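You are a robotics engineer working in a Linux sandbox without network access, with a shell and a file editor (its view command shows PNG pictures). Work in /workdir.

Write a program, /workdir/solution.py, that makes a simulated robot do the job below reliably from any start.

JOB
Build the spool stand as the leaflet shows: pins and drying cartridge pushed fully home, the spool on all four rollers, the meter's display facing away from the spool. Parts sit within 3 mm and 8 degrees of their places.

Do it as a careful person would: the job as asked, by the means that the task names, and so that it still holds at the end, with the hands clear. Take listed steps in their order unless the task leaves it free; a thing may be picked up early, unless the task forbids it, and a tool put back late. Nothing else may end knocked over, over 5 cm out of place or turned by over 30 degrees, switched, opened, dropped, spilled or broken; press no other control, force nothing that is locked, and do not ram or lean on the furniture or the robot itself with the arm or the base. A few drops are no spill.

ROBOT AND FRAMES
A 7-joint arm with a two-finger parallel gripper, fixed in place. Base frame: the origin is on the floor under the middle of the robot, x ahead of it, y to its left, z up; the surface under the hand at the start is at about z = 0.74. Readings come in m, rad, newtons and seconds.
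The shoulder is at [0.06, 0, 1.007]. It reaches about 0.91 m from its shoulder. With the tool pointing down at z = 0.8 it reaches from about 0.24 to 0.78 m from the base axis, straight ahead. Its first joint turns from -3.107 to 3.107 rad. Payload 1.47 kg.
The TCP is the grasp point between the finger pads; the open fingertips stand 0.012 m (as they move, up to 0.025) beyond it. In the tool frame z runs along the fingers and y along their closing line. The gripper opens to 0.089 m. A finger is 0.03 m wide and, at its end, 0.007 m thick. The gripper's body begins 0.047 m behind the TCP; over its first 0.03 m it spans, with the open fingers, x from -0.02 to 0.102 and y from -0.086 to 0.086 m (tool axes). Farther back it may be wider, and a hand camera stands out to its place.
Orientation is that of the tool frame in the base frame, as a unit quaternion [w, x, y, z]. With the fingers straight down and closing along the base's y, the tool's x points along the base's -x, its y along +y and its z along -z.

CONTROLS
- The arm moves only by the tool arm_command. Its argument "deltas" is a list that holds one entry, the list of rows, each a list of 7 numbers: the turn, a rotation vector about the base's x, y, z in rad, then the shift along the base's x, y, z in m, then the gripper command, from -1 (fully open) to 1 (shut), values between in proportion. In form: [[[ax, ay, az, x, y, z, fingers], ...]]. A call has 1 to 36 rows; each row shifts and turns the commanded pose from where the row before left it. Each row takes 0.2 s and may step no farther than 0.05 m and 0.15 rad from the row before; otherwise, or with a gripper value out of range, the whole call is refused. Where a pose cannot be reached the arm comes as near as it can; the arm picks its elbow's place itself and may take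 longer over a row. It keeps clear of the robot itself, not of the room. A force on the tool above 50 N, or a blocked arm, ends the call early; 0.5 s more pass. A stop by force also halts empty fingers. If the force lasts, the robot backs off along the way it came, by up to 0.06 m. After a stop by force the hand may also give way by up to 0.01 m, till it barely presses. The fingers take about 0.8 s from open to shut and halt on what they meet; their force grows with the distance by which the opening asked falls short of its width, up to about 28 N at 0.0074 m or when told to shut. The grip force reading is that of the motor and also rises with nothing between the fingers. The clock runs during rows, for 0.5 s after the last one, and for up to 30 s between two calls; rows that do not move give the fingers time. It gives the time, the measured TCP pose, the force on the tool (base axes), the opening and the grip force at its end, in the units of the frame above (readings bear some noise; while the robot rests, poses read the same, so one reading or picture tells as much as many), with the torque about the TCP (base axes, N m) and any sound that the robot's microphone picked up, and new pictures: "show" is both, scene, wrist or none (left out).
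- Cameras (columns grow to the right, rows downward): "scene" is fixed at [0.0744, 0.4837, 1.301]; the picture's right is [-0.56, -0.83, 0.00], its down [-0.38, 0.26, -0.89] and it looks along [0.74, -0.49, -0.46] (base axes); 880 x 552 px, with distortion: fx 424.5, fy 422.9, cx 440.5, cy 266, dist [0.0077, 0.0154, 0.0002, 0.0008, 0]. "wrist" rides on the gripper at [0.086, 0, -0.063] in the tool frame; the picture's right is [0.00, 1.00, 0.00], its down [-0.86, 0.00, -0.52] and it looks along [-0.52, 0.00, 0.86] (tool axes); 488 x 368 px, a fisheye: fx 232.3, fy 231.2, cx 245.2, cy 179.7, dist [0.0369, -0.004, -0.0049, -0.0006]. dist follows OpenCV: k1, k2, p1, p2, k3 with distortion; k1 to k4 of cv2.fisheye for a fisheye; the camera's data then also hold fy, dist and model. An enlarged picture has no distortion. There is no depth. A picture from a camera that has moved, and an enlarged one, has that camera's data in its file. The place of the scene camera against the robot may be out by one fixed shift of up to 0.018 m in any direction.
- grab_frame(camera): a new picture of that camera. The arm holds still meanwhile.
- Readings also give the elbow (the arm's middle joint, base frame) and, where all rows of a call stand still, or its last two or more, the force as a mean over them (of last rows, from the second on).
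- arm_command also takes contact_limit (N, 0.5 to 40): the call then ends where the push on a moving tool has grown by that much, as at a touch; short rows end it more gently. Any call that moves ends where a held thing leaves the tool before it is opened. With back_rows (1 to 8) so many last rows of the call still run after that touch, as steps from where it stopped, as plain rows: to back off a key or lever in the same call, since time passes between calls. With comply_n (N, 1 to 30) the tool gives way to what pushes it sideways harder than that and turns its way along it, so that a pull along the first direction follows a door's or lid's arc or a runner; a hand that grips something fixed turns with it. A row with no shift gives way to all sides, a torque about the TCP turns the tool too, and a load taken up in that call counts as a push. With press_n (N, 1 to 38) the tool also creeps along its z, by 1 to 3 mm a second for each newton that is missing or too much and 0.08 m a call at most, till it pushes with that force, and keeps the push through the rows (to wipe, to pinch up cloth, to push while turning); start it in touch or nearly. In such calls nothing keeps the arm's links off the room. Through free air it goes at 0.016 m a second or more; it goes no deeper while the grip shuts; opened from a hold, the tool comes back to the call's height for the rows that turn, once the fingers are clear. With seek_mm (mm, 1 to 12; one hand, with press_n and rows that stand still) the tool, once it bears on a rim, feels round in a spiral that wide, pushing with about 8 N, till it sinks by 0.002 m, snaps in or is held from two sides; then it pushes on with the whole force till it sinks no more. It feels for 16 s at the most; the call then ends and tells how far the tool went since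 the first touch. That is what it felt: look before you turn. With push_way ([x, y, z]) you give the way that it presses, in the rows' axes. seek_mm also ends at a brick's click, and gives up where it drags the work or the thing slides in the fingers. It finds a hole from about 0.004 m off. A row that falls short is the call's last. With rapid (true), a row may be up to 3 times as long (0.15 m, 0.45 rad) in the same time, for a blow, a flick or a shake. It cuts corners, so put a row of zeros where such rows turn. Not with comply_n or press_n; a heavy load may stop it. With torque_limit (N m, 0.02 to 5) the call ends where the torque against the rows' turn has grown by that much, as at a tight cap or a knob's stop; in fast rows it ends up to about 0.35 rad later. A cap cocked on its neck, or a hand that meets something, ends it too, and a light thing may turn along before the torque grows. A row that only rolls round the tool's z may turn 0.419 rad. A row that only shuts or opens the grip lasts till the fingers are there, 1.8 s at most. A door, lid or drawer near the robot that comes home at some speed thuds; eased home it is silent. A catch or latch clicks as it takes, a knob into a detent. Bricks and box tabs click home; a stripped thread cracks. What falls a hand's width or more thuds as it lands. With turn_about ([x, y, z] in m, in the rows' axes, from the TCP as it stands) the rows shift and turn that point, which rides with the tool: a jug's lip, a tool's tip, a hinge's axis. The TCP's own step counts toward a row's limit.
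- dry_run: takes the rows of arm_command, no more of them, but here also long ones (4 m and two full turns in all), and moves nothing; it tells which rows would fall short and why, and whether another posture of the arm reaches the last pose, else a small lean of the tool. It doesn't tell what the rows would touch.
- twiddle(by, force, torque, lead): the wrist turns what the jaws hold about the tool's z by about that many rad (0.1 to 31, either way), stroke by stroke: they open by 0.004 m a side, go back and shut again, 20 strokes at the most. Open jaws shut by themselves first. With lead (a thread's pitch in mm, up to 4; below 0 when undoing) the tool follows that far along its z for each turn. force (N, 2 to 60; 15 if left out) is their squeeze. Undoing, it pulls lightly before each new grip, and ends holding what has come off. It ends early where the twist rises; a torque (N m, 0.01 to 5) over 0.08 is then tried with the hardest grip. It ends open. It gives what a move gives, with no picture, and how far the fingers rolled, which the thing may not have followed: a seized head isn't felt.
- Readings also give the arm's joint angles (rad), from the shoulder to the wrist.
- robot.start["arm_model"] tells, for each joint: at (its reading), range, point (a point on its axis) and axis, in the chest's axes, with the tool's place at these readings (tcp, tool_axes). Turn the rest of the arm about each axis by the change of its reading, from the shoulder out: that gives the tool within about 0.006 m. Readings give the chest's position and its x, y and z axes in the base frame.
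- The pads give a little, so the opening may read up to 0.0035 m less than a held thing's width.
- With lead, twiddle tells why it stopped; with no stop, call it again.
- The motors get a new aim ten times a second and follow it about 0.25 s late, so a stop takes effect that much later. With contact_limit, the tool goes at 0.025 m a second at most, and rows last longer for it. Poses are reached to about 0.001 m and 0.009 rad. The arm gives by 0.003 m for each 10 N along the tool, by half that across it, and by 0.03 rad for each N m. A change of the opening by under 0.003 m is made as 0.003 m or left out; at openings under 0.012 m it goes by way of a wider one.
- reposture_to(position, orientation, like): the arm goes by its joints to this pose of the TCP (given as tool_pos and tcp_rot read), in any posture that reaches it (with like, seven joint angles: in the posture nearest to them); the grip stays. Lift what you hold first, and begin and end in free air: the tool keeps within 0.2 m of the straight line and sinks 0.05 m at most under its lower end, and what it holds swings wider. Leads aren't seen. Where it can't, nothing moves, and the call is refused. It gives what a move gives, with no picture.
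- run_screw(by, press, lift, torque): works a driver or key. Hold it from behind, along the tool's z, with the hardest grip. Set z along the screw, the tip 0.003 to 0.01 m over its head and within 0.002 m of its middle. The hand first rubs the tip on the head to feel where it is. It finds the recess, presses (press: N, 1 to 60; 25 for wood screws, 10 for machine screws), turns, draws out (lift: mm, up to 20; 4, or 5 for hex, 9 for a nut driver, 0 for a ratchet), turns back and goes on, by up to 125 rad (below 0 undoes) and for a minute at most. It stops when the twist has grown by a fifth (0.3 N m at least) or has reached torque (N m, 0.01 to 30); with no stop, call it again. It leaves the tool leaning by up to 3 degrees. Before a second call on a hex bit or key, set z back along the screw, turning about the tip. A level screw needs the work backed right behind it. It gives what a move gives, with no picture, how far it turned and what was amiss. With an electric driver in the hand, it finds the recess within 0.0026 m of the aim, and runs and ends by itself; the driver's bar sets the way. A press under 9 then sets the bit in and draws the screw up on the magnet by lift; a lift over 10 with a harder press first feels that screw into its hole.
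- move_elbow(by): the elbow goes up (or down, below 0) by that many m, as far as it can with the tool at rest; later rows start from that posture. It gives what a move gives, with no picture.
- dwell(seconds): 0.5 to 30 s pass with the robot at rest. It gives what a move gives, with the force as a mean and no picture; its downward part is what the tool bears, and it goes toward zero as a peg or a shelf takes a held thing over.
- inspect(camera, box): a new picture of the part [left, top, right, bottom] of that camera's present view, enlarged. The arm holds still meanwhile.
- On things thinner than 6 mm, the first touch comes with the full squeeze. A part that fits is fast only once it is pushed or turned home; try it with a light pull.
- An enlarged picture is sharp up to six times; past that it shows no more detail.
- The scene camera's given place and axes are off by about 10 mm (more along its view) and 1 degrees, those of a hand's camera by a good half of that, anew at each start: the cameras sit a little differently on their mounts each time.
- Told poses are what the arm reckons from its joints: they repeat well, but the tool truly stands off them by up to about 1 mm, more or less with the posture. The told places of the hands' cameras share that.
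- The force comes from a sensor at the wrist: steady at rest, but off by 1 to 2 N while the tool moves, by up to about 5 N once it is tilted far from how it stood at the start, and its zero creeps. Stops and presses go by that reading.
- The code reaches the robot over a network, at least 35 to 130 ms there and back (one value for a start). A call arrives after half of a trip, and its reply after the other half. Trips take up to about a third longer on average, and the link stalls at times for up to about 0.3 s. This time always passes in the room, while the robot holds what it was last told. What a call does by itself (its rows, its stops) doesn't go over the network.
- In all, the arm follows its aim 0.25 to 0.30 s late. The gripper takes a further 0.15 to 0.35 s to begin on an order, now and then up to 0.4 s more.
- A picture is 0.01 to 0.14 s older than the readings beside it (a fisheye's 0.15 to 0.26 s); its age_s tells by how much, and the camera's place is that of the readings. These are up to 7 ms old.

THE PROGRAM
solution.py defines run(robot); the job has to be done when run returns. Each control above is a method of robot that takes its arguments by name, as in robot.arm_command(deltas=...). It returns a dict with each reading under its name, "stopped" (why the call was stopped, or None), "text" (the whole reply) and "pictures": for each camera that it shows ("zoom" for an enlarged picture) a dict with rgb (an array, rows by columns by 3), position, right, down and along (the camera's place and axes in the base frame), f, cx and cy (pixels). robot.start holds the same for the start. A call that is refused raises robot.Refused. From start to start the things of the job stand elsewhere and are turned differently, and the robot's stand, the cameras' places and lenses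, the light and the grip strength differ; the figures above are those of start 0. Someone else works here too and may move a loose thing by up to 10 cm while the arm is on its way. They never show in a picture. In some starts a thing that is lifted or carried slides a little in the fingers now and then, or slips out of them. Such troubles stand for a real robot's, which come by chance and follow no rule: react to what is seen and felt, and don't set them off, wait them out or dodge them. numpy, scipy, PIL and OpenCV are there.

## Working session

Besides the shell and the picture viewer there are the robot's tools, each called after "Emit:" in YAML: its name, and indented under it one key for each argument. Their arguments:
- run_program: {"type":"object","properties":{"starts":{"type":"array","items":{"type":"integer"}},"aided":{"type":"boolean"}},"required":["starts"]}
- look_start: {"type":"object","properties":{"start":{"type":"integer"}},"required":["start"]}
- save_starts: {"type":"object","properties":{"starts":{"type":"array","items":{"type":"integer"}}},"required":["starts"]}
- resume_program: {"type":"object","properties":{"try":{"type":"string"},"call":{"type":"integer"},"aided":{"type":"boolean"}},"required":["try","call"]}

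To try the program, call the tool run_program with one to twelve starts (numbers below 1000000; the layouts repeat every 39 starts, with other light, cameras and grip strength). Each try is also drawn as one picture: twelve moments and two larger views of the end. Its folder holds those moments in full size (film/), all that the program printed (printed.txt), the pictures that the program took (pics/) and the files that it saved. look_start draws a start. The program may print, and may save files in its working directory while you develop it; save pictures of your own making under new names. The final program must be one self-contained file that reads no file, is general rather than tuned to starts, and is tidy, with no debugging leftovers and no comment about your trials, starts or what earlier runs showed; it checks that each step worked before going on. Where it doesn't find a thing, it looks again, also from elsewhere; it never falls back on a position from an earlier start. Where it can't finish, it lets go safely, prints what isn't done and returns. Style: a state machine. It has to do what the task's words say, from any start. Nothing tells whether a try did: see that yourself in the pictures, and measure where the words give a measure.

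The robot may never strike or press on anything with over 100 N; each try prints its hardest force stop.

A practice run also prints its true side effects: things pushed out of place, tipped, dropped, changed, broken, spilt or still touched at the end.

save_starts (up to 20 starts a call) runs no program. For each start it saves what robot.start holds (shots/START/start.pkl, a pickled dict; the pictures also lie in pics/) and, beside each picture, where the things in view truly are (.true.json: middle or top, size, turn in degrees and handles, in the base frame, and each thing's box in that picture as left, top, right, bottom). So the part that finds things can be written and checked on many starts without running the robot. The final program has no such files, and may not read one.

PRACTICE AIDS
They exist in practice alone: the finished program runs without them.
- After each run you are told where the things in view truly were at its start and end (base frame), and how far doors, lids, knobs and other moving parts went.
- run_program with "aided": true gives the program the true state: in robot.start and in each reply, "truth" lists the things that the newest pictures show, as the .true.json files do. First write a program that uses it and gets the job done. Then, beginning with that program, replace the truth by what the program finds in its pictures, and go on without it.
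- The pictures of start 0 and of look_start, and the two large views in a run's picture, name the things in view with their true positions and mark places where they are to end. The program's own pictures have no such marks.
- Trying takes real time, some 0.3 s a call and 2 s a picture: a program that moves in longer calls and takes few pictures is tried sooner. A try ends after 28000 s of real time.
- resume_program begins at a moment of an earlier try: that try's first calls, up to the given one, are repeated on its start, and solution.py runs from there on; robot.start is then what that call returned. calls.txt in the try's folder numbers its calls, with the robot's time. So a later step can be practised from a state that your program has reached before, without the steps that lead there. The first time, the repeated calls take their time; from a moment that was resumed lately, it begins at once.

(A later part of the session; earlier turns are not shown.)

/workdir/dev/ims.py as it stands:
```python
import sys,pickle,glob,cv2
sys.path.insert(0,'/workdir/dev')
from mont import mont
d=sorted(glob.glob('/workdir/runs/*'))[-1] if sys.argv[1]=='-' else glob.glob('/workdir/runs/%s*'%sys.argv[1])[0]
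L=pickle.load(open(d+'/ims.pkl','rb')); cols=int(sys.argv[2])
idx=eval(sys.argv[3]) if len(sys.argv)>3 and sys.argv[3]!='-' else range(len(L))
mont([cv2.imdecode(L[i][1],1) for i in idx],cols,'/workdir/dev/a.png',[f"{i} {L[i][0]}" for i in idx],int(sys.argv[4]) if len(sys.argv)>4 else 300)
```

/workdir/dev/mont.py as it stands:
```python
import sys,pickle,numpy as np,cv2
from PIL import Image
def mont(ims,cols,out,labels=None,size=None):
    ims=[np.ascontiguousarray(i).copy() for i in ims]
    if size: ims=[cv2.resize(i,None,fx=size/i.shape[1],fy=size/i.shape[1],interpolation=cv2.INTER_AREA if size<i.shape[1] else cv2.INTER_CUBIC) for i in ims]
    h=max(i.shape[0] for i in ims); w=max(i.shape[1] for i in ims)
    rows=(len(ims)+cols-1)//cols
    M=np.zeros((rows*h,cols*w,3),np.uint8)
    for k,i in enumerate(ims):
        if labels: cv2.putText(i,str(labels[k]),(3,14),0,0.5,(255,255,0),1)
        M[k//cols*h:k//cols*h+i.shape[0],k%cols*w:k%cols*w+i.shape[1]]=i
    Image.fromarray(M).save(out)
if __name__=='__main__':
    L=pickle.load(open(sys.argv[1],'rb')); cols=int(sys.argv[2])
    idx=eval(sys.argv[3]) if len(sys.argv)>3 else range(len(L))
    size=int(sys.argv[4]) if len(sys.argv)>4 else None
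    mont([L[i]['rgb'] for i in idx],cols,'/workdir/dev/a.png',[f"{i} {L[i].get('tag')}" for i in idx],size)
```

```bash
cd /workdir && cat src/g_eyes.py src/a_geometry.py
```

```text
# ---------------------------------------------------------------- looking

GOOD_FIT, SURE_FIT = 0.85, 1.2
CELL = 0.01
GRID = np.stack(np.meshgrid(*[np.arange(-110, 110) * CELL] * 2, [TABLE]), -1)[:, :, 0]


class Eyes:
    """Takes pictures with the hand's camera."""

    def __init__(self, arm):
        self.arm = arm
        picture = arm.robot.start["pictures"]["wrist"]
        self.lens = Lens(picture)
        self.gain = table_gain(picture["rgb"], np.ones(3, np.float32))
        self.mount_error = np.eye(4)

    def view(self, picture):
        """The colour cast is taken from wide pictures only, as glare pales the table in close ones."""
        gain = table_gain(picture["rgb"], self.gain)
        self.gain = gain if picture.get("model") == "fisheye" else self.gain * gain[1] / self.gain[1]
        return View(picture, self.gain, self.mount_error, self.arm.reading)

    def frame(self):
        return self.view(self.arm.robot.grab_frame(camera="wrist")["pictures"]["wrist"])

    def zoom(self, point, radius):
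        there = apply(inv(self.arm.tool @ MOUNT @ self.mount_error), point)
        half = np.clip(self.lens.focal[0] * math.atan(radius / norm(there)), 24, self.lens.size[1] / 2 - 1)
        middle = np.clip(self.lens.project(there), half, self.lens.size - half)
        window = [int(v) for v in (*(middle - half), *(middle + half))]
        return self.view(self.arm.robot.inspect(camera="wrist", box=window)["pictures"]["zoom"])

    def calibrate(self, views, base):
        """Finds how the camera sits on its mount from views of the base, which lies flat; gives the base's pose."""
        def misses(x):
            each = [change(told @ twist(x[:6]) @ there, level((*x[6:8], TABLE), x[8])) for told, there in seen]
            return np.r_[np.ravel(each / np.repeat([0.0005, 0.003], 3)), x[:6] / np.repeat([0.008, 0.015], 3)]

        for reach in (0.03, 0.006):
            fits = [best_fit([view], BASE, fan(base, 4, 2), spread(20, 3), reach) for view in views]
            seen = [(view.told, inv(view.camera) @ fit.T) for view, fit in zip(views, fits) if fit.score > GOOD_FIT]
            if len(seen) < 3:
                return None
            x = least_squares(misses, np.r_[np.zeros(6), base[:2, 3], heading(base[:3, 0])], loss="soft_l1").x
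            self.mount_error, base = twist(x[:6]), level((*x[6:8], TABLE), x[8])
            for view in views:
                view.mount(self.mount_error)
        return base if abs(misses(x)).max() < 6 else None


def viewpoint(point, yaw, tilt, distance):
    """The tool pose that aims the camera at a point from the side of yaw, the fingers tilted away from the robot."""
    rotation = turn(unit(np.cross(point, Z)) * tilt) @ hand_down(yaw)
    return pose(rotation, point - rotation @ (MOUNT[:3, 3] + distance * MOUNT[:3, 2]))


def facing(eye, T):
    """How squarely an eye sees the front or the back of the meter at T."""
    return abs(unit(apply(inv(T), eye))[1])


def settle_display(views, meter):
    """Turns the meter's pose round if its light display is on the other face; tells whether that can be seen."""
    view = max(views, key=lambda view: facing(view.eye, meter.T))
    side = np.sign(apply(inv(meter.T), view.eye)[1])
    face = np.array([(x, 7 * side, z) for x in np.linspace(-10, 10, 15) for z in np.linspace(0, 10, 8)]) * MM
    dark = sample(view.tone(BLACK), view.project(apply(meter.T, face))[None]).mean()
    if (dark < 0.65) != (side < 0):
        meter.T = meter.T @ level((0, 0, 0), math.pi)
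    return facing(view.eye, meter.T) > 0.35


def blobs(view, tones, height):
    """Patches of some colours: where each would be at a height over the table, and its area in square mm."""
    mask = (np.max([view.tone(tone) for tone in tones], axis=0) > 0.5).astype(np.uint8)
    if WHITE in tones or len(tones) > 1:
        mask = cv2.morphologyEx(mask, cv2.MORPH_CLOSE, np.ones((3, 3), np.uint8))
    _, _, stats, middles = cv2.connectedComponentsWithStats(mask)
    found = []
    for pixels, middle in zip(stats[1:, cv2.CC_STAT_AREA], middles[1:]):
        if pixels >= 8:
            point = view.on_level(middle, TABLE + height * MM)
            if norm(point[:2]) < 1.1:
                found.append((point, pixels / (view.scale(point) * MM) ** 2))
    return found


def chart(views):
    """A plan of the table's level: how much each cell has the table's colour, over the views that show it."""
    points = GRID.reshape(-1, 3)
    shown = np.array([view.shows(points) for view in views])
    shares = [sample(view.tone(MAT), view.project(GRID)).ravel() for view in views]
    return ((shown * shares).sum(0) / np.maximum(shown.sum(0), 1)).reshape(GRID.shape[:2]).astype(np.float32)


def map_table(plan):
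    """The table top's outline, and spots with nothing near them."""
    top = cv2.morphologyEx((plan > 0.5).astype(np.uint8), cv2.MORPH_OPEN, np.ones((3, 3), np.uint8))
    _, labels, stats, _ = cv2.connectedComponentsWithStats(top)
    top = labels == 1 + stats[1:, cv2.CC_STAT_AREA].argmax()
    bare = cv2.distanceTransform(top.astype(np.uint8), cv2.DIST_L2, 3) * CELL > 0.06
    return cv2.convexHull(GRID[top][:, :2].astype(np.float32)), list(GRID[::3, ::3][bare[::3, ::3]])


def find_leaflet(plan):
    """The middle of the leaflet's lower edge: the table shows before it and to both sides, but not behind it."""
    edge = GRID[(cv2.dilate(plan, np.ones((3, 3))) > 0.7) & (cv2.erode(plan, np.ones((3, 3))) < 0.5)]
    along = np.linspace(-0.2, 0.2, 21)
    marks = [(1, [(x, -0.012) for x in along]), (-1, [(x, 0.012) for x in along]),
             (-1, [(x, y) for x in along[2:-2:2] for y in (0.04, 0.08, 0.12)]),
             *((0.5, [(side * x, y) for x in (0.235, 0.255) for y in (0.015, 0.025)]) for side in (-1, 1))]
    best, leaflet = 1.2, None
    for yaw in np.radians(np.arange(0, 360, 2)):
        R = turn(Z * yaw)
        spots = edge[edge @ R[:, 1] > 0.6 * norm(edge[:, :2], axis=1)]
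        if len(spots):
            cells = (spots - GRID[0, 0])[:, None, :2] / CELL
            score = sum(weight * sample(plan, cells + np.array(offsets) @ R[:2, :2].T / CELL).mean(1)
                        for weight, offsets in marks)
            if score.max() > best:
                best, leaflet = score.max(), pose(R, spots[score.argmax()])
    find_leaflet.best = best
    return leaflet


def flat(T):
    return level((*T[:2, 3], TABLE), heading(T[:3, 0]))


def find_base(views, others):
    patches = [(area, point, view) for view in views for point, area in blobs(view, [BLUE], 15) if area > 8000]
    if not patches:
        return None
    _, point, view = max(patches, key=lambda patch: patch[0])
    guesses = fan(level((*point[:2], TABLE)), 180, 6)
    fit = best_fit([view], BASE, guesses, spread([30, 30, 4], [0.5, 0.5, 5]), 0.04, others, keep=6)
    return flat(fit.T) if fit.score > 0.6 else None


def doubt(kind, T, shift, turns, axes=np.eye(3)):
    """The covariance of a part's pose; a round part is not let roll, as that can't be seen."""
    covariance = spread(shift, turns, axes)
    if kind.is_round:
        keep = np.eye(6)
        keep[3:, 3:] -= 0.999 * np.outer(T[:3, 0], T[:3, 0])
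        covariance = keep @ covariance @ keep
    return covariance


def refit(views, thing, others, reach):
    """Fits a loose part anew near where it is believed to be."""
    slack = ([8, 8, 0.5], [0.1, 0.1, 6]) if thing.settled else ([8, 8, 6], [8, 8, 8])
    return best_fit(views, thing.kind.shape, fan(thing.T, 8, 4), doubt(thing.kind, thing.T, *slack), reach,
                    others + thing.holder())


def identify(views, kind, point, floors, others):
    """The part near a point, in whichever way it rests on one of some levels; None if it isn't there."""
    ways = [(rest, floor) for floor in floors for rest in kind.rests] + [(kind.stored, TABLE)] * bool(kind.holder)
    guesses = []
    for rest, floor in ways:
        place = views[0].on_level(views[0].project(point), floor + rest.height * MM)
        poses = [pose(turn(Z * yaw) @ rest.rotation, place) for yaw in np.radians(np.arange(0, rest.period, 12))]
        fits = [Fit(views, kind.shape, T, doubt(kind, T, [20, 20, 0.5], [1, 1, 10]), others) for T in poses]
        fits.sort(key=lambda fit: -fit.slide(0.012 + 0.35 * kind.shape.radius).match)
        guesses += [Thing(kind, fit.T, True, rest is kind.stored and bool(kind.holder)) for fit in fits[:2]]
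    found = sorted(((refit(views, thing, others, 0.005), thing) for thing in guesses), key=lambda pair: -pair[0].score)
    if found[0][0].score < SURE_FIT:
        askew = [Thing(kind, fit.T) for fit, _ in found[:4]]
        found += [(refit(views, thing, others, 0.016), thing) for thing in askew]
    fit, thing = max(found, key=lambda pair: pair[0].score + 0.1 * pair[1].settled)
    thing.T = fit.T
    if kind.holder and not thing.settled:
        thing.stored = abs(fit.T[2, 3] - TABLE - kind.stored.height * MM) < 0.005 and abs(fit.T[2, 0]) < 0.1
    return thing if fit.score > GOOD_FIT else None


"""Builds the spool stand of the leaflet: rollers, pins, guide, meter, spool, cartridge."""
import copy
import functools
import itertools
import math
from collections import Counter, namedtuple

import cv2
import numpy as np
from scipy.optimize import least_squares
from scipy.spatial import ConvexHull
from scipy.spatial.transform import Rotation

MM = 1e-3
TABLE = 0.74
X, Y, Z = np.eye(3)
norm = np.linalg.norm
inv = np.linalg.inv


# ---------------------------------------------------------------- poses

def pose(rotation=None, place=(0, 0, 0)):
    T = np.eye(4)
    T[:3, 3] = place
    if rotation is not None:
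        T[:3, :3] = rotation
    return T


def turn(vector):
    return cv2.Rodrigues(np.array(vector, float))[0]


def turn_of(rotation):
    return Rotation.from_matrix(rotation).as_rotvec()


def twist(x):
    return pose(turn(x[3:]), x[:3])


def level(place, yaw=0.0):
    return pose(turn(Z * yaw), place)


def apply(T, points):
    return np.asarray(points) @ T[:3, :3].T + T[:3, 3]


def moved(T, shift):
    return pose(T[:3, :3], T[:3, 3] + shift)


def nudged(T, x):
    """T shifted by x[:3] and turned by x[3:] about its own origin, in the outer axes."""
    return pose(turn(x[3:]) @ T[:3, :3], T[:3, 3] + x[:3])


def change(A, B):
    """The nudge that takes A to B."""
    return np.r_[B[:3, 3] - A[:3, 3], turn_of(B[:3, :3] @ A[:3, :3].T)]


def unit(v):
    return v / max(norm(v), 1e-12)


def angle(a, b):
    return math.acos(np.clip(unit(a) @ unit(b), -1, 1))


def wrap(a):
    return (a + math.pi) % (2 * math.pi) - math.pi


def heading(v):
    return math.atan2(v[1], v[0])


def swing(a, b):
    """The smallest rotation that takes direction a to direction b."""
    return turn(unit(np.cross(a, b)) * angle(a, b))


def apart(A, B):
    """Distance and angle between two poses."""
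    way = change(A, B)
    return norm(way[:3]), norm(way[3:])


def between(A, B, step, spin=0.14):
    """Evenly spaced poses from just after A up to B."""
    way = change(A, B)
    count = max(1, math.ceil(norm(way[:3]) / step), math.ceil(norm(way[3:]) / spin))
    return [nudged(A, way * (k + 1) / count) for k in range(count)]


def hand_down(yaw):
    """Fingers straight down, the camera on the side that yaw points to."""
    return turn(Z * yaw) @ np.diag([1.0, -1.0, -1.0])
```

```bash
cd /workdir && cat src/c_vision.py
```

```text
# ---------------------------------------------------------------- pictures

MOUNT = pose(turn(Y * -0.54324) @ turn(Z * math.pi / 2), (0.08613, 0, -0.06374))
TABLE_COLOUR = np.array([115, 140, 112], np.float32)
HUES = {BLUE: (207, 22, 0.30), ORANGE: (18, 10, 0.48), YELLOW: (44, 12, 0.42),
        GREEN: (118, 20, 0.38), RED: (-2, 10, 0.36)}


def ramp(x, middle, width):
    return np.clip((x - middle) / width + 0.5, 0, 1)


def table_gain(rgb, otherwise):
    """Channel gains that bring the table top to its usual colour, whatever the light."""
    smooth = cv2.GaussianBlur(rgb.astype(np.float32), (0, 0), 1)
    r, g, b = smooth.transpose(2, 0, 1)
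    table = (g > 1.05 * r) & (g > 1.04 * b) & (g > 50) & (g < 1.6 * r)
    return TABLE_COLOUR / np.median(smooth[table], axis=0) if table.mean() > 0.06 else otherwise


def sample(image, pixels):
    pixels = pixels.astype(np.float32)
    return cv2.remap(image, pixels[..., 0], pixels[..., 1], cv2.INTER_LINEAR, borderMode=cv2.BORDER_REPLICATE)


class Lens:
    def __init__(self, picture):
        self.focal = np.array([picture["f"], picture.get("fy", picture["f"])])
        self.centre = np.array([picture["cx"], picture["cy"]])
        self.size = np.array(picture["rgb"].shape[1::-1])
        self.fisheye = picture.get("model") == "fisheye"
        self.dist = np.asarray(picture.get("dist", np.zeros(5)), float)

    def project(self, points):
        xy = points[..., :2] / np.maximum(points[..., 2:], 1e-3)
        r = np.maximum(norm(xy, axis=-1, keepdims=True), 1e-9)
        k = self.dist
        if self.fisheye:
            a = np.arctan(r)
            xy = xy / r * a * (1 + k[0] * a ** 2 + k[1] * a ** 4 + k[2] * a ** 6 + k[3] * a ** 8)
        else:
            xy = xy * (1 + k[0] * r ** 2 + k[1] * r ** 4)
        return xy * self.focal + self.centre

    def ray(self, pixel):
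        want = (np.asarray(pixel, float) - self.centre) / self.focal
        xy = want.copy()
        for _ in range(25):
            xy += want - (self.project(np.r_[xy, 1]) - self.centre) / self.focal
        return unit(np.r_[xy, 1])

    def shows(self, pixels, border=5):
        inside = ((pixels > border) & (pixels < self.size - border)).all(-1)
        if self.fisheye:
            inside &= norm((pixels - self.centre) / self.focal, axis=-1) < 1.05
        return inside


class View:
    """A picture, where its camera stood, and the things that may hide a part in it."""

    def __init__(self, picture, gain, mount_error=np.eye(4), reading=None):
        axes = Rotation.from_matrix(np.c_[picture["right"], picture["down"], picture["along"]]).as_matrix()
        self.told, self.hand = pose(axes, picture["position"]), []
        if reading:
            self.tool = pose(axes @ MOUNT[:3, :3].T, reading["tool_pos"])
            self.told = self.tool @ MOUNT
            self.hand = [(hand_shapes(round(reading["opening"] / MM)).seen, self.tool)]
        self.mount(mount_error)
        self.lens = Lens(picture)
        self.rgb = (picture["rgb"] * gain).astype(np.float32)
        self.soft = cv2.GaussianBlur(np.sqrt(self.rgb) * 16, (0, 0), 0.7)
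        self.maps = {}

    def mount(self, error):
        self.camera = self.told @ error
        self.eye = self.camera[:3, 3]

    def project(self, points):
        return self.lens.project((points - self.eye) @ self.camera[:3, :3])

    def on_level(self, pixel, z):
        ray = self.camera[:3, :3] @ self.lens.ray(pixel)
        return self.eye + ray * (z - self.eye[2]) / min(ray[2], -1e-3)

    def shows(self, points, others=()):
        """Which points lie in the picture, hidden neither by the hand nor by other shapes."""
        shown = self.lens.shows(self.project(points)) & ((points - self.eye) @ self.camera[:3, 2] > 0)
        for shape, T in [*self.hand, *others]:
            shown &= ~shape.crosses(apply(inv(T), points), apply(inv(T), self.eye), grow=2 * MM)
        return shown

    def scale(self, point):
        """Pixels to the metre at a point."""
        across = self.camera[:3, :2].T * MM
        return norm(self.project(point + across) - self.project(point), axis=1).mean() / MM

    def tone(self, tone):
        """For each pixel, from 0 to 1, how well it has that colour."""
        if "hsv" not in self.maps:
            smooth = cv2.GaussianBlur(self.rgb, (0, 0), 0.7) / 255
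            self.maps["hsv"] = cv2.cvtColor(smooth, cv2.COLOR_RGB2HSV).transpose(2, 0, 1)
        if tone not in self.maps:
            hue, saturation, value = self.maps["hsv"]
            if tone == BLACK:
                share = ramp(-value, -0.28, 0.1) * ramp(-saturation * value, -0.06, 0.03)
            elif tone == WHITE:
                warm = ramp(-abs(hue - 45), -30, 16) * ramp(value, 0.56, 0.12)
                shaded = np.maximum(ramp(-saturation, -0.11, 0.05),
                                    ramp(-saturation, -0.22, 0.05) * ramp(-abs(hue - 55), -32, 10))
                share = np.maximum(warm, 0.45 * shaded * ramp(value, 0.2, 0.1))
            elif tone == MAT:
                share = ramp(-abs(hue - 120), -26, 10) * ramp(-abs(saturation - 0.22), -0.14, 0.04)
            else:
                middle, spread, least = HUES[tone]
                off = abs((hue - middle + 180) % 360 - 180)
                share = ramp(-off, -spread, 6) * ramp(saturation, least, 0.16) * ramp(saturation * value, 0.055, 0.03)
            self.maps[tone] = share.astype(np.float32)
        return self.maps[tone]

    def reduced(self, tone, cell):
        """A colour map, or with tone None the edges' doubled directions, in cells of that many pixels."""
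        if (tone, cell) not in self.maps:
            full = self.soft if tone is None else self.tone(tone)
            small = cv2.resize(full, None, fx=1 / cell, fy=1 / cell, interpolation=cv2.INTER_AREA)
            if tone is None:
                gx, gy = (cv2.Sobel(small, cv2.CV_32F, *d) / 8 for d in ((1, 0), (0, 1)))
                energy = (gx * gx + gy * gy).sum(2)
                small = np.dstack([(gx * gx - gy * gy).sum(2), 2 * (gx * gy).sum(2)]) / (energy + 60)[..., None]
            self.maps[tone, cell] = small
        return self.maps[tone, cell]


# ---------------------------------------------------------------- fitting shapes to pictures

class Outline:
    """The edges of a shape that a view shows, as pixels with outward normals."""

    def __init__(self, view, shape, T, others=(), most=700):
        eye = apply(inv(T), view.eye)
        ray = eye - shape.points
        front0, front1 = (ray * shape.side0).sum(1) > 0, (ray * shape.side1).sum(1) > 0
        rim = front0 != front1
        i = np.flatnonzero(rim | (shape.sharp & front0 & front1))
        self.thinned = max(1.0, len(i) / (2 * most))
        i = i[np.arange(0, len(i), self.thinned).astype(int)]
        i = i[~shape.crosses(shape.points[i], eye)]
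        whole = max(shape.length[i].sum(), 1e-9)
        i = i[view.lens.shows(view.project(apply(T, shape.points[i])))]
        for other, place in list(others) + view.hand:
            to_other = inv(place) @ T
            grow = -1e-4 if other is shape else 3e-4
            i = i[~other.crosses(apply(to_other, shape.points[i]), apply(to_other, eye), 0.01, grow)]
        self.seen = shape.length[i].sum() / whole
        self.points, self.rim, self.tone = shape.points[i], rim[i], shape.tone[i]
        self.pixels = view.project(apply(T, self.points))
        along = view.project(apply(T, self.points + 1e-4 * shape.along[i])) - self.pixels
        stretch = np.maximum(norm(along, axis=1), 1e-9)
        self.weight = stretch / 1e-4 * shape.length[i] * self.thinned
        out = np.cross(shape.along[i], ray[i])
        out *= (np.sign((out * (shape.side0 + shape.side1)[i]).sum(1)) / np.maximum(norm(out, axis=1), 1e-12))[:, None]
        normal = along[:, ::-1] * [1, -1] / stretch[:, None]
        outward = view.project(apply(T, self.points + 1e-4 * out)) - self.pixels
        self.normals = normal * np.where((normal * outward).sum(1) < 0, -1, 1)[:, None]
        self.outer = self.rim & (self.tone != PLAIN)
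        for tone in set(self.tone[self.outer]):
            j = np.flatnonzero(self.outer & (self.tone == tone))
            self.outer[j] = ~shape.crosses(self.points[j] + 8e-4 * out[j], eye, -2.0, tone=tone)

    def __len__(self):
        return len(self.points)


def best_shift(view, outline, reach):
    """The shift in pixels that lays an outline best on the picture's edges and colours, and its score."""
    cell = 1 if reach <= 14 else 2 ** math.ceil(math.log2(reach / 14))
    steps = np.arange(-math.ceil(reach / cell), math.ceil(reach / cell) + 1)
    shifts = np.stack(np.meshgrid(steps, steps), -1).reshape(1, -1, 2)
    every = slice(None, None, 1 + len(outline) // 300)
    at = ((outline.pixels[every] + 0.5) / cell - 0.5)[:, None] + shifts
    normals, outer, tones = outline.normals[every], outline.outer[every], outline.tone[every]
    weight = outline.weight[every] * np.where(outline.rim[every], 1, 0.5)
    doubled = np.c_[normals[:, 0] ** 2 - normals[:, 1] ** 2, 2 * normals[:, 0] * normals[:, 1]]
    score = weight @ (sample(view.reduced(None, cell), at) * doubled[:, None]).sum(2) / weight.sum()
    for tone in set(tones[outer]):
        j = outer & (tones == tone)
        colour, aside = view.reduced(tone, cell), 1.5 * normals[j][:, None]
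        score += weight[j] @ (sample(colour, at[j] - aside) - sample(colour, at[j] + aside)) / weight[outer].sum()
    k = np.argmax(score - 0.05 * (norm(shifts[0], axis=1) * cell / reach) ** 2)
    return shifts[0, k] * cell, score[k]


def edge_offsets(view, outline, reach):
    """Along each normal, the way to the likeliest edge, and that edge's strength."""
    steps = np.arange(-reach - 1, reach + 1.01, 0.5)
    across = outline.normals[:, None] * steps[None, :, None]
    along = outline.normals[:, ::-1] * [1, -1]
    profile = sum(sample(view.soft, (outline.pixels + d * along)[:, None] + across) for d in (-1.5, 0, 1.5)) / 3
    slope = norm(profile[:, 2:] - profile[:, :-2], axis=2)
    before, middle, after, steps = slope[:, :-2], slope[:, 1:-1], slope[:, 2:], steps[2:-2]
    peak = (middle >= before) & (middle > after) & (middle > 1.5)
    liking = np.where(peak, np.sqrt(middle) * np.exp(-(steps / reach) ** 2), 0)
    rows, k = np.arange(len(outline)), liking.argmax(1)
    fine = 0.25 * ((before - after) / np.minimum(before - 2 * middle + after, -1e-6))[rows, k]
    found = liking[rows, k] > 0
    return np.where(found, steps[k] + fine, reach), np.where(found, middle[rows, k], 0)


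def pixel_rates(view, points, T):
    """How the points' pixels move with each of the six nudges of T."""
    here = view.project(apply(T, points))
    return np.stack([view.project(apply(nudged(T, 1e-5 * e), points)) - here for e in np.eye(6)], -1) / 1e-5


def spread(shift, turns, axes=np.eye(3)):
    """Covariance of a pose from its deviations along (mm) and about (degrees) the given axes."""
    sigma = np.r_[np.ones(3) * shift * MM, np.radians(np.ones(3) * turns)]
    both = np.kron(np.eye(2), axes)
    return both @ np.diag(sigma ** 2) @ both.T


class Fit:
    """A shape laid onto its edges in some views, starting from a pose known as well as the covariance says."""

    def __init__(self, views, shape, T, covariance, others=()):
        self.views, self.shape, self.others = views, shape, others
        self.T, self.guess, self.prior = T, T, inv(covariance)
        self.match = self.sharp = self.colour = self.score = self.seen = 0.0

    def outlines(self, most=700):
        both = [(view, Outline(view, self.shape, self.T, self.others, most)) for view in self.views]
        return [(view, outline) for view, outline in both if len(outline) > 8]

    def step(self, matrix, vector):
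        self.T = nudged(self.T, np.linalg.solve(matrix + self.prior, vector + self.prior @ change(self.T, self.guess)))

    def slide(self, reach):
        """Shifts the shape, without turning it, to the best place within reach."""
        while reach:
            matrix, vector, matches = np.zeros((6, 6)), np.zeros(6), []
            for view, outline in self.outlines(300):
                middle = outline.points.mean(0)
                shift, match = best_shift(view, outline, max(3.0, reach * view.scale(apply(self.T, middle))))
                rates = pixel_rates(view, middle, self.T) * [1, 1, 1, 0, 0, 0]
                matrix += rates.T @ rates
                vector += rates.T @ shift
                matches.append(match * min(1.0, 2 * outline.seen))
            self.match = np.mean(matches) if matches else 0.0
            self.step(matrix, vector)
            reach = reach / 4 if reach > 8 * MM else 0
        return self

    def polish(self, first=()):
        """Draws the shape's edges onto those of the pictures, looking less far (mm) each round."""
        for reach in (*first, 2.0, 1.4, 1.0, 0.7, 0.5, 0.4, 0.4):
            matrix, vector = np.zeros((6, 6)), np.zeros(6)
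            for view, outline in self.outlines():
                reach_px = max(1.5, round(2 * reach * MM * view.scale(apply(self.T, self.shape.middle))) / 2)
                offset, strength = edge_offsets(view, outline, reach_px)
                rates = (pixel_rates(view, outline.points, self.T) * outline.normals[:, :, None]).sum(1)
                weight = outline.weight * np.minimum(strength / 8, 1) * np.where(outline.rim, 0.02, 0.01)
                left = offset
                for width in (1.0, 0.6, 0.4):
                    robust = weight / (1 + (left / (width * reach_px)) ** 2) ** 2
                    part, pull = rates.T @ (rates * robust[:, None]), rates.T @ (robust * offset)
                    trial = np.linalg.solve(part + self.prior, pull + self.prior @ change(self.T, self.guess))
                    left = offset - rates @ trial
                matrix += part
                vector += pull
            self.step(matrix, vector)
        return self.judge()

    def judge(self):
        """Shares of the rim that lie on an edge (sharp) and have the right colour inside (colour)."""
        sharp, colour, rim, outer, self.seen = 0.0, 0.0, 1e-9, 1e-9, 0.0
        for view, outline in self.outlines():
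            scale = view.scale(apply(self.T, self.shape.middle))
            close = max(0.9, 0.3 * MM * scale)
            offset, strength = edge_offsets(view, outline, round(4 * close) / 2)
            weight = outline.weight * np.where(outline.rim, 1, 0.3)
            sharp += weight @ ((abs(offset) < close) * np.minimum(strength / 5, 1))
            rim += weight.sum()
            for tone in set(outline.tone[outline.outer]):
                j = outline.outer & (outline.tone == tone)
                inside = outline.pixels[j] - outline.normals[j] * max(1.5, 0.7 * MM * scale)
                colour += outline.weight[j] @ sample(view.tone(tone), inside[:, None])[:, 0]
                outer += outline.weight[j].sum()
            self.seen = max(self.seen, outline.seen)
        self.sharp, self.colour = sharp / rim, colour / outer
        self.score = self.sharp + 0.5 * self.colour
        return self


def best_fit(views, shape, guesses, covariance, reach, others=(), keep=3):
    fits = sorted((Fit(views, shape, T, covariance, others).slide(reach) for T in guesses), key=lambda f: -f.match)
    first = (4, 3) if reach > 0.015 else ()
    return max((fit.polish(first) for fit in fits[:keep]), key=lambda fit: fit.score)


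def fan(T, half, step, axis=Z, pivot=np.zeros(3)):
    """T turned in steps (degrees) to both sides, about an axis that passes its origin at an offset."""
    turns = np.radians(np.arange(-half, half + 1e-6, step))[:, None] * axis
    return [nudged(T, np.r_[pivot - turn(by) @ pivot, by]) for by in turns]
```

```bash
cd /workdir && W=175 dev/tr.sh 028_start36 "== carry cartridge" "== survey cartridge" | head -40; cat dev/trace.py; cat build.py; cat dev/rv.py; cat dev/tr.sh dev/st.sh
```

```text
== carry cartridge c339 held [-36.8 -0. 23.7] [-150. -7. 180.]
 c341 t690 37 [438.9 440.9 967.6] e [0.2 -0.2 0.2] 6 F [-0.9, 0.1, -0.6] w23.6/18 q7 -1.5 
 c342 t694 4 [439.1 440.5 872.7] e [0.4 -0.6 -0.5] 7 F [-0.6, 0.1, -1.0] w23.6/18 q7 -1.5 
 #196 sight_held cartridge [468.4 414.1 853.2] [30.1 0.4 -41.8] d [-0. -0.1 -0.2 0.3 0.3 2.5] m0.90 s0.71 c0.44 seen0.61 = 0.93
 #197 sight_held cartridge [469. 413.5 852.5] [30.1 1.2 -41.6] d [1.1 -1.2 0.4 -13.3 -14.9 5.5] m0.73 s0.81 c0.48 seen0.62 = 1.05
 #198 sight_fitted spool [516.7 374.9 860.9] [-0. 0. 138.4] d [-0. -0. 0.2 -0. -0. 0.1] m0.24 s0.33 c0.74 seen0.14 = 0.70


# ================= development trace =================
import pickle as _pk, time as _tm, sys as _sys, traceback as _tb
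np.set_printoptions(suppress=True,precision=3,linewidth=170)
_F=[None]; _IMS=[]
def _log(*a):
    if _F[0] is None: _F[0]=open('trace.txt','w')
    print(*a,file=_F[0],flush=True)
def _show(T): return f"{np.round(T[:3,3]*1e3,1)} {np.round(Rotation.from_matrix(T[:3,:3]).as_euler('xyz',True),1)}"
_NAMES={id(BASE):'base',**{id(k.shape):k.name for k in KINDS}}
def _note(f,tag):
    v=f.views[0]; im=np.clip(v.rgb,0,255).astype(np.uint8); o=Outline(v,f.shape,f.T,f.others)
    for u,a,b in zip(o.pixels,o.rim,o.outer):
        cv2.circle(im,tuple(np.round(u*16).astype(int).tolist()),12,(255,0,255) if b else (255,255,0) if a else (0,255,255),-1,cv2.LINE_AA,4)
    n=_NAMES[id(f.shape)]; _IMS.append((f"{n} {f.score:.2f}",cv2.imencode('.jpg',im)[1]))
    _log(f"   #{len(_IMS)-1} {tag} {n}",_show(f.T),'d',np.round(change(f.guess,f.T)*1e3,1),'m%.2f s%.2f c%.2f seen%.2f = %.2f'%(f.match,f.sharp,f.colour,f.seen,f.score))
    return f
_bf,_id,_send,_dl,_mt,_rf=best_fit,identify,Arm.send,settle_display,chart,refit
_Q=[0]
def best_fit(*a,**k):
    f=_bf(*a,**k); return f if _Q[0] else _note(f,_sys._getframe(1).f_code.co_name)
def refit(v,thing,*a):
    f=_rf(v,thing,*a)
    if _Q[0]: _Q.append((f,thing))
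    return f
def identify(*a,**k):
    _Q[:]=[1]; r=_id(*a,**k); L=sorted(_Q[1:],key=lambda p:-p[0].score-.1*p[1].settled); _Q[:]=[0]
    _note(L[0][0],'identify'); _log('     settled',L[0][1].settled,'stored',L[0][1].stored,'others',[(round(float(f.score),2),round(f.T[2,3]*1e3-740)) for f,t in L[1:5]]); return r
def settle_display(views,m):
    r=_dl(views,m); view=max(views,key=lambda v:facing(v.eye,m.T)); T=m.T
    side=np.sign(apply(inv(T),view.eye)[1]); face=np.array([(x,7*side,z) for x in np.linspace(-10,10,15) for z in np.linspace(0,10,8)])*MM
    _log('   display',r,side,facing(view.eye,T),sample(view.tone(BLACK),view.project(apply(T,face))[None]).mean(),_show(T)); _IMS.append(('disp',cv2.imencode('.jpg',np.clip(view.rgb,0,255).astype(np.uint8))[1])); return r
_dt=World.detour
def _detour(self,*a):
    r=_dt(self,*a); _log('   detour',r and len(r)); return r
World.detour=_detour
def chart(views):
    r=_mt(views); l=find_leaflet(r); _log('   leaflet',None if l is None else _show(l))
    for v in views: _IMS.append(('frame',cv2.imencode('.jpg',np.clip(v.rgb,0,255).astype(np.uint8))[1]))
    return r
_vw=Eyes.view; _PICS=[]
def _v(self,picture):
    v=_vw(self,picture); _PICS.append((_N[0],len(_IMS),{k:(cv2.imencode('.png',x)[1] if k=='rgb' else x) for k,x in picture.items()},self.gain,self.mount_error,{k:self.arm.reading[k] for k in('tool_pos','opening')})); return v
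Eyes.view=_v
def _s(self,steps,**k):
    ok=_send(self,steps,**k); R=self.reading; e=change(self.aim,self.tool)*1e3; gf=R['grip_force']
    extra=[l for l in R['text'].split('\n') if l.split(':')[0] not in('time','tool_pos','tcp_rot','force','mean force','moment','opening','grip_force','joint angles','elbow','chest position','chest axes',"joints allow a turn about the tool's z of",'truth') and 'as much as was asked' not in l]
    _log('  c%d t%.0f'%(_N[0],R['time']),len(steps),np.round(self.tool[:3,3]*1e3,1),'e',np.round(e[:3],1),'%.0f'%norm(e[3:]),'F',R['force'],'w%.1f/%.0f'%(R['opening']*1e3,gf),'q3 %.1f q7 %.1f'%(self.joints[2],self.joints[6]),'' if ok else 'STOP',*extra)
    if 'left the tool' in R['text']:
        for _ in range(4):
            g=self.robot.grab_frame(camera='scene'); _IMS.append(('slip',cv2.imencode('.jpg',g['pictures']['scene']['rgb'])[1])); _log('   slip pic',len(_IMS)-1,g.get('time'))
    return ok
Arm.send=_s
_N=[0]
class _Count:
    def __init__(s,r): s._r=r
    def __getattr__(s,n):
        f=getattr(s._r,n)
        if n in('start','Refused'): return f
        def g(**k):
            _N[0]+=1; return f(**k)
        return g
def run(robot):
    job=Job(_Count(robot)); state=job.locate; snaps={}; t0=_tm.time()
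    try:
        while state:
            _log(f"== {state.__name__} {job.step and job.step.name} c{_N[0]} cpu{_tm.process_time():.0f} real{_tm.time()-t0:.0f}"+(f" held {_show(job.held)}" if job.held is not None else ''))
            if state.__name__=='choose':
                for s in STEPS:
                    if any(s.name.startswith(x) for x in SKIP): job.world.seated.setdefault(s.name,s.seat)
            w=job.world; snaps[_N[0],state.__name__]=dict(base=w.base,leaflet=w.leaflet,table=w.table,bare_spots=w.bare_spots,seated=dict(w.seated),loose=[(t.kind.name,t.T,t.settled,t.stored) for t in w.loose],empty=[(next(k.name for k in KINDS if k.holder is s),T) for s,T in w.empty_holders],aim=job.arm.aim,joints=job.arm.joints,held=job.held,step=job.step and job.step.name)
            state=job.perform(state)
    finally:
        _pk.dump(_IMS,open('ims.pkl','wb')); _pk.dump((snaps,{k:v for k,v in robot.start.items() if k!='pictures'}),open('snaps.pkl','wb')); _pk.dump(_PICS,open('views.pkl','wb'))
import glob,sys
src=''.join(open(f).read() for f in sorted(glob.glob('/workdir/src/*.py'))).rstrip()+'\n'
open('/workdir/dev/core.py','w').write(src)
a=sys.argv[1:]
if a and a[0]=='final': open('/workdir/solution.py','w').write(src)
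if a and a[0]=='dev':   # build.py dev [step names to skip ...] [file.py to append]
    src+=open('/workdir/dev/trace.py').read()+f"SKIP={[x for x in a[1:] if not x.endswith('.py')]!r}\n"+''.join(open(x).read() for x in a[1:] if x.endswith('.py'))
    open('/workdir/solution.py','w').write(src)
import sys,pickle,glob
sys.path.insert(0,'/workdir/dev')
from core import *
from mont import mont
np.set_printoptions(suppress=True,precision=2,linewidth=170)
def show(T): return f"{np.round(T[:3,3]*1e3,1)} {np.round(Rotation.from_matrix(T[:3,:3]).as_euler('xyz',True),1)}"
def P(x,y,z,rx=0,ry=0,rz=0): return pose(Rotation.from_euler('xyz',[rx,ry,rz],True).as_matrix(),np.array([x,y,z])*MM)
class Run:
    def __init__(s,r):
        s.d=sorted(glob.glob('/workdir/runs/*'))[-1] if r=='-' else glob.glob('/workdir/runs/%s*'%r)[0]
        s.L=pickle.load(open(s.d+'/views.pkl','rb'))
    def at(s,i):
        c,n,p,g,m,r=s.L[i]; p=dict(p); p['rgb']=cv2.imdecode(p['rgb'],1); return View(p,g,m,r)
    def idx(s,k): return max(i for i,e in enumerate(s.L) if e[1]<=k)
    def view(s,k): return s.at(s.idx(k))
def draw(v,shape,T,others=(),k=3,crop=True):
    im=cv2.resize(np.clip(v.rgb,0,255).astype(np.uint8),None,fx=k,fy=k,interpolation=cv2.INTER_CUBIC); o=Outline(v,shape,T,others)
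    u=(o.pixels+.5)*k-.5
    for p,b in zip(u,o.outer): cv2.circle(im,tuple(np.round(p*16).astype(int).tolist()),16,(255,0,255) if b else (0,255,255),-1,cv2.LINE_AA,4)
    if crop:
        c=(u.min(0)+u.max(0))/2; h=int((u.max(0)-u.min(0)).max()*.6); im=cv2.getRectSubPix(im,(2*h,2*h),tuple(c.tolist()))
    return im
def snap(run,c,name=None):
    S,st=pickle.load(open(Run(run).d+'/snaps.pkl','rb')); s=[v for k,v in S.items() if k[0]==c and name in(None,k[1])][0]
    K={k.name:k for k in KINDS}; w=World(Chain(st))
    for k in('base','leaflet','table','bare_spots','seated'): setattr(w,k,s[k])
    w.loose=[Thing(K[n],*r) for n,*r in s['loose']]; w.empty_holders=[(K[n].holder,T) for n,T in s['empty']]
    return w,s
def surveys(run):
    """groups of consecutive fisheye frames taken by a survey"""
    R=Run(run); G={}
    for i,e in enumerate(R.L):
        if e[2].get('model')=='fisheye': G.setdefault(e[1],[]).append(i)
    return R,[g for g in G.values() if len(g)>1]
#!/bin/bash
# tr.sh [run prefix|-] [from-regex] [to-regex]
if [ "$1" = "-" ] || [ -z "$1" ]; then d=$(ls -d /workdir/runs/* | tail -1); else d=$(ls -d /workdir/runs/$1* | head -1); fi
awk -v a="${2:-.}" -v b="${3:-ZZZZ}" 'f&&$0~b{exit} $0~a{f=1} f' $d/trace.txt | sed -E 's/ q3 [-0-9.]+//; s/ cpu[0-9]+ real[0-9]+//; s/ +/ /g; s/\[ /[/g; s/ \]/]/g' | cut -c1-${W:-260}
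#!/bin/bash
# st.sh RUN [tail]: states only
grep "^== " $(ls -d /workdir/runs/$1* | head -1)/trace.txt | sed -E 's/^== ([a-z_]+) (.*) c([0-9]+) cpu.*/\2|\1:\3/' | awk -F'|' '{if($1!=p){printf "\n[%s] ",$1;p=$1} printf "%s ",$2}' | tail -${2:-20}; echo
```

```bash
cd /workdir && W=175 dev/tr.sh 028_start36 "== carry cartridge" | grep -v "leaflet\|^ c[0-9]" | head -50; python3 dev/ims.py 028_start36 3 "[196,197,198]" 480
```

```text
== carry cartridge c339 held [-36.8 -0. 23.7] [-150. -7. 180.]
 #196 sight_held cartridge [468.4 414.1 853.2] [30.1 0.4 -41.8] d [-0. -0.1 -0.2 0.3 0.3 2.5] m0.90 s0.71 c0.44 seen0.61 = 0.93
 #197 sight_held cartridge [469. 413.5 852.5] [30.1 1.2 -41.6] d [1.1 -1.2 0.4 -13.3 -14.9 5.5] m0.73 s0.81 c0.48 seen0.62 = 1.05
 #198 sight_fitted spool [516.7 374.9 860.9] [-0. 0. 138.4] d [-0. -0. 0.2 -0. -0. 0.1] m0.24 s0.33 c0.74 seen0.14 = 0.70
== survey cartridge c343 held [-37.6 -0.1 24.8] [-150. -7.9 179.7]
 #199 find_base base [532. 392.4 740.3] [0. -0. 138.4] d [28.5 -9.7 0.3 0. 0.2 7.2] m1.02 s0.48 c0.62 seen1.00 = 0.80
== carry cartridge c349 held [-37.6 -0.1 24.8] [-150. -7.9 179.7]
 #203 sight_held cartridge [468.9 414.3 854.3] [30. -0.1 -41.9] d [-0. -0. 0. -1.4 -1.6 1.] m0.91 s0.76 c0.53 seen0.62 = 1.02
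 #204 sight_held cartridge [468.8 414.4 854.5] [30. -0.4 -41.9] d [-0.1 0.1 0.2 -5.8 -6.5 1.7] m0.91 s0.79 c0.52 seen0.61 = 1.05
 #205 sight_held cartridge [469.9 413.4 853.3] [30. -0.5 -42.] d [-0.3 0.3 -5.3 63.5 70.6 -0.] m0.54 s0.76 c0.55 seen0.62 = 1.04
 #206 sight_fitted spool [516.4 374.9 854.4] [-0. -0.1 138.3] d [-0.3 -0.1 -0.4 0.8 0.9 -1.8] m0.39 s0.33 c0.40 seen0.17 = 0.53
== survey cartridge c352 held [-37.6 -0.1 24.7] [-150. -7.7 179.6]
 #207 find_base base [531.7 392.5 740.3] [0. -0. 138.4] d [28.4 -10.1 0.3 0. 0.1 6.4] m0.98 s0.51 c0.62 seen1.00 = 0.83
== carry cartridge c360 held [-37.6 -0.1 24.7] [-150. -7.7 179.6]
 #211 sight_held cartridge [468.3 415.7 854.1] [30. 0.5 -41.3] d [0. -0. 0. 0.4 0.5 0.3] m0.92 s0.73 c0.53 seen0.61 = 1.00
 #212 sight_held cartridge [468.5 415.5 853.9] [30.1 0.7 -41.3] d [0.8 -0.7 1.2 -19.4 -22.1 -0.1] m0.65 s0.78 c0.54 seen0.62 = 1.05
 #213 sight_held cartridge [468.5 415.5 853.9] [30. 0.7 -41.3] d [0.2 -0.2 -0.1 2.7 3.1 0.] m0.92 s0.77 c0.54 seen0.62 = 1.03
 #214 sight_fitted spool [516.2 374.8 854.7] [-0. -0.1 138.4] d [-0.5 -0.2 0. 1.3 1.5 -0.9] m0.35 s0.43 c0.53 seen0.17 = 0.69
== survey cartridge c365 held [-37.7 -0.1 24.7] [-149.9 -7.8 179.6]
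 #215 find_base base [531.3 393.2 740.6] [0. -0. 138.1] d [30.6 -7.3 0.6 -0.1 0.2 1.2] m1.18 s0.63 c0.81 seen0.86 = 1.03
== carry cartridge c375 held [-37.7 -0.1 24.7] [-149.9 -7.8 179.6]
 #221 sight_held cartridge [467.9 415.5 853.8] [30. 0.3 -41.8] d [-0. 0. -0. 0.7 0.7 0.5] m0.95 s0.77 c0.55 seen0.61 = 1.05
 #222 sight_held cartridge [469.5 414. 851.9] [30. 1.2 -41.9] d [2.7 -2.4 0.8 -35.3 -39.5 -2.4] m0.52 s0.76 c0.59 seen0.62 = 1.06
 #223 sight_held cartridge [467.9 415.4 853.7] [30. 0.4 -41.8] d [0. -0.1 -0.1 2.4 2.7 0.5] m0.95 s0.77 c0.55 seen0.62 = 1.04
 #224 sight_fitted spool [516.9 375.1 860.6] [-0. 0. 138.3] d [0.2 0.1 -0.2 -0.4 -0.4 -1.1] m0.24 s0.30 c0.68 seen0.16 = 0.64
== survey cartridge c380 held [-37.7 -0.1 24.8] [-149.9 -7.8 179.6]
 #225 find_base base [531.8 393.2 740.6] [0. -0. 138.1] d [30.3 -7.3 0.6 -0. 0.1 2.6] m1.32 s0.67 c0.89 seen0.81 = 1.12
== carry cartridge c390 held [-37.7 -0.1 24.8] [-149.9 -7.8 179.6]
 #231 sight_held cartridge [468.3 415. 854.2] [30.1 0.6 -41.5] d [-0. 0. 0. 0.4 0.4 -0.2] m0.99 s0.77 c0.55 seen0.61 = 1.05
 #232 sight_held cartridge [468.4 414.9 854.] [30.1 0.9 -41.6] d [0.6 -0.5 1.2 -19.2 -21.7 -0.8] m0.64 s0.80 c0.56 seen0.62 = 1.08
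 #233 sight_held cartridge [468.4 414.9 854.1] [30.1 0.9 -41.6] d [0. -0. -0.1 3.2 3.6 -0.6] m0.99 s0.76 c0.56 seen0.62 = 1.04
 #234 sight_fitted spool [516.6 374.9 860.9] [-0. -0. 138.4] d [-0.1 -0.1 0.2 0.1 0.1 0.1] m0.26 s0.29 c0.73 seen0.16 = 0.66
== survey cartridge c395 held [-37.6 -0.1 24.7] [-149.9 -7.9 179.6]
 #235 find_base base [531.9 393. 740.6] [0. -0. 138.1] d [30.3 -7.6 0.6 -0. 0.1 1.8] m1.32 s0.67 c0.89 seen0.82 = 1.11
== carry cartridge c407 held [-37.6 -0.1 24.7] [-149.9 -7.9 179.6]
 #241 sight_held cartridge [468.2 415.2 854.2] [29.9 0.1 -41.6] d [-0. 0. 0.1 -1.5 -1.7 -0.] m0.97 s0.80 c0.54 seen0.61 = 1.07
 #242 sight_held cartridge [468.3 415.1 853.9] [29.9 0.6 -41.7] d [0.6 -0.6 1.2 -18.6 -20.9 -0.3] m0.66 s0.77 c0.56 seen0.62 = 1.05
 #243 sight_held cartridge [468.3 415.1 853.9] [29.9 0.6 -41.7] d [0.1 -0.1 -0.2 4.2 4.7 -0.4] m0.97 s0.77 c0.56 seen0.62 = 1.05
 #244 sight_fitted spool [516.7 374.9 860.8] [-0. 0. 138.4] d [0. -0. 0.1 -0.1 -0.1 -0.1] m0.29 s0.28 c0.63 seen0.15 = 0.60
== survey cartridge c412 held [-37.6 -0.1 24.6] [-149.9 -7.7 179.6]
 #245 find_base base [530.9 393.2 740.5] [0. -0. 138.1] d [30.4 -7.5 0.5 -0. 0.2 2.3] m1.33 s0.67 c0.90 seen0.81 = 1.12
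== carry cartridge c422 held [-37.6 -0.1 24.6] [-149.9 -7.7 179.6]
 #251 sight_held cartridge [467.9 415.3 854.4] [30.3 0.5 -41.3] d [-0. 0. 0. 0.4 0.4 -0.1] m0.95 s0.74 c0.51 seen0.61 = 1.00
 #252 sight_held cartridge [468.2 415.1 854.] [30.3 1.1 -41.3] d [0.8 -0.7 1. -15.2 -17.4 -0.3] m0.69 s0.82 c0.52 seen0.62 = 1.08
 #253 sight_held cartridge [468.2 415.1 854.] [30.3 1.1 -41.3] d [0.3 -0.2 -0.4 7. 8. 0.1] m0.95 s0.79 c0.52 seen0.62 = 1.05
 #254 sight_fitted spool [516.1 374.6 854.7] [-0. -0.1 138.4] d [-0.5 -0.3 0. 1.1 1.2 -0.4] m0.36 s0.44 c0.53 seen0.17 = 0.70
== survey cartridge c427 held [-37.6 -0.1 24.6] [-149.9 -7.8 179.6]
== give_up cartridge c427 held [-37.6 -0.1 24.6] [-149.9 -7.8 179.6]
== park cartridge c434
== report cartridge c435
```

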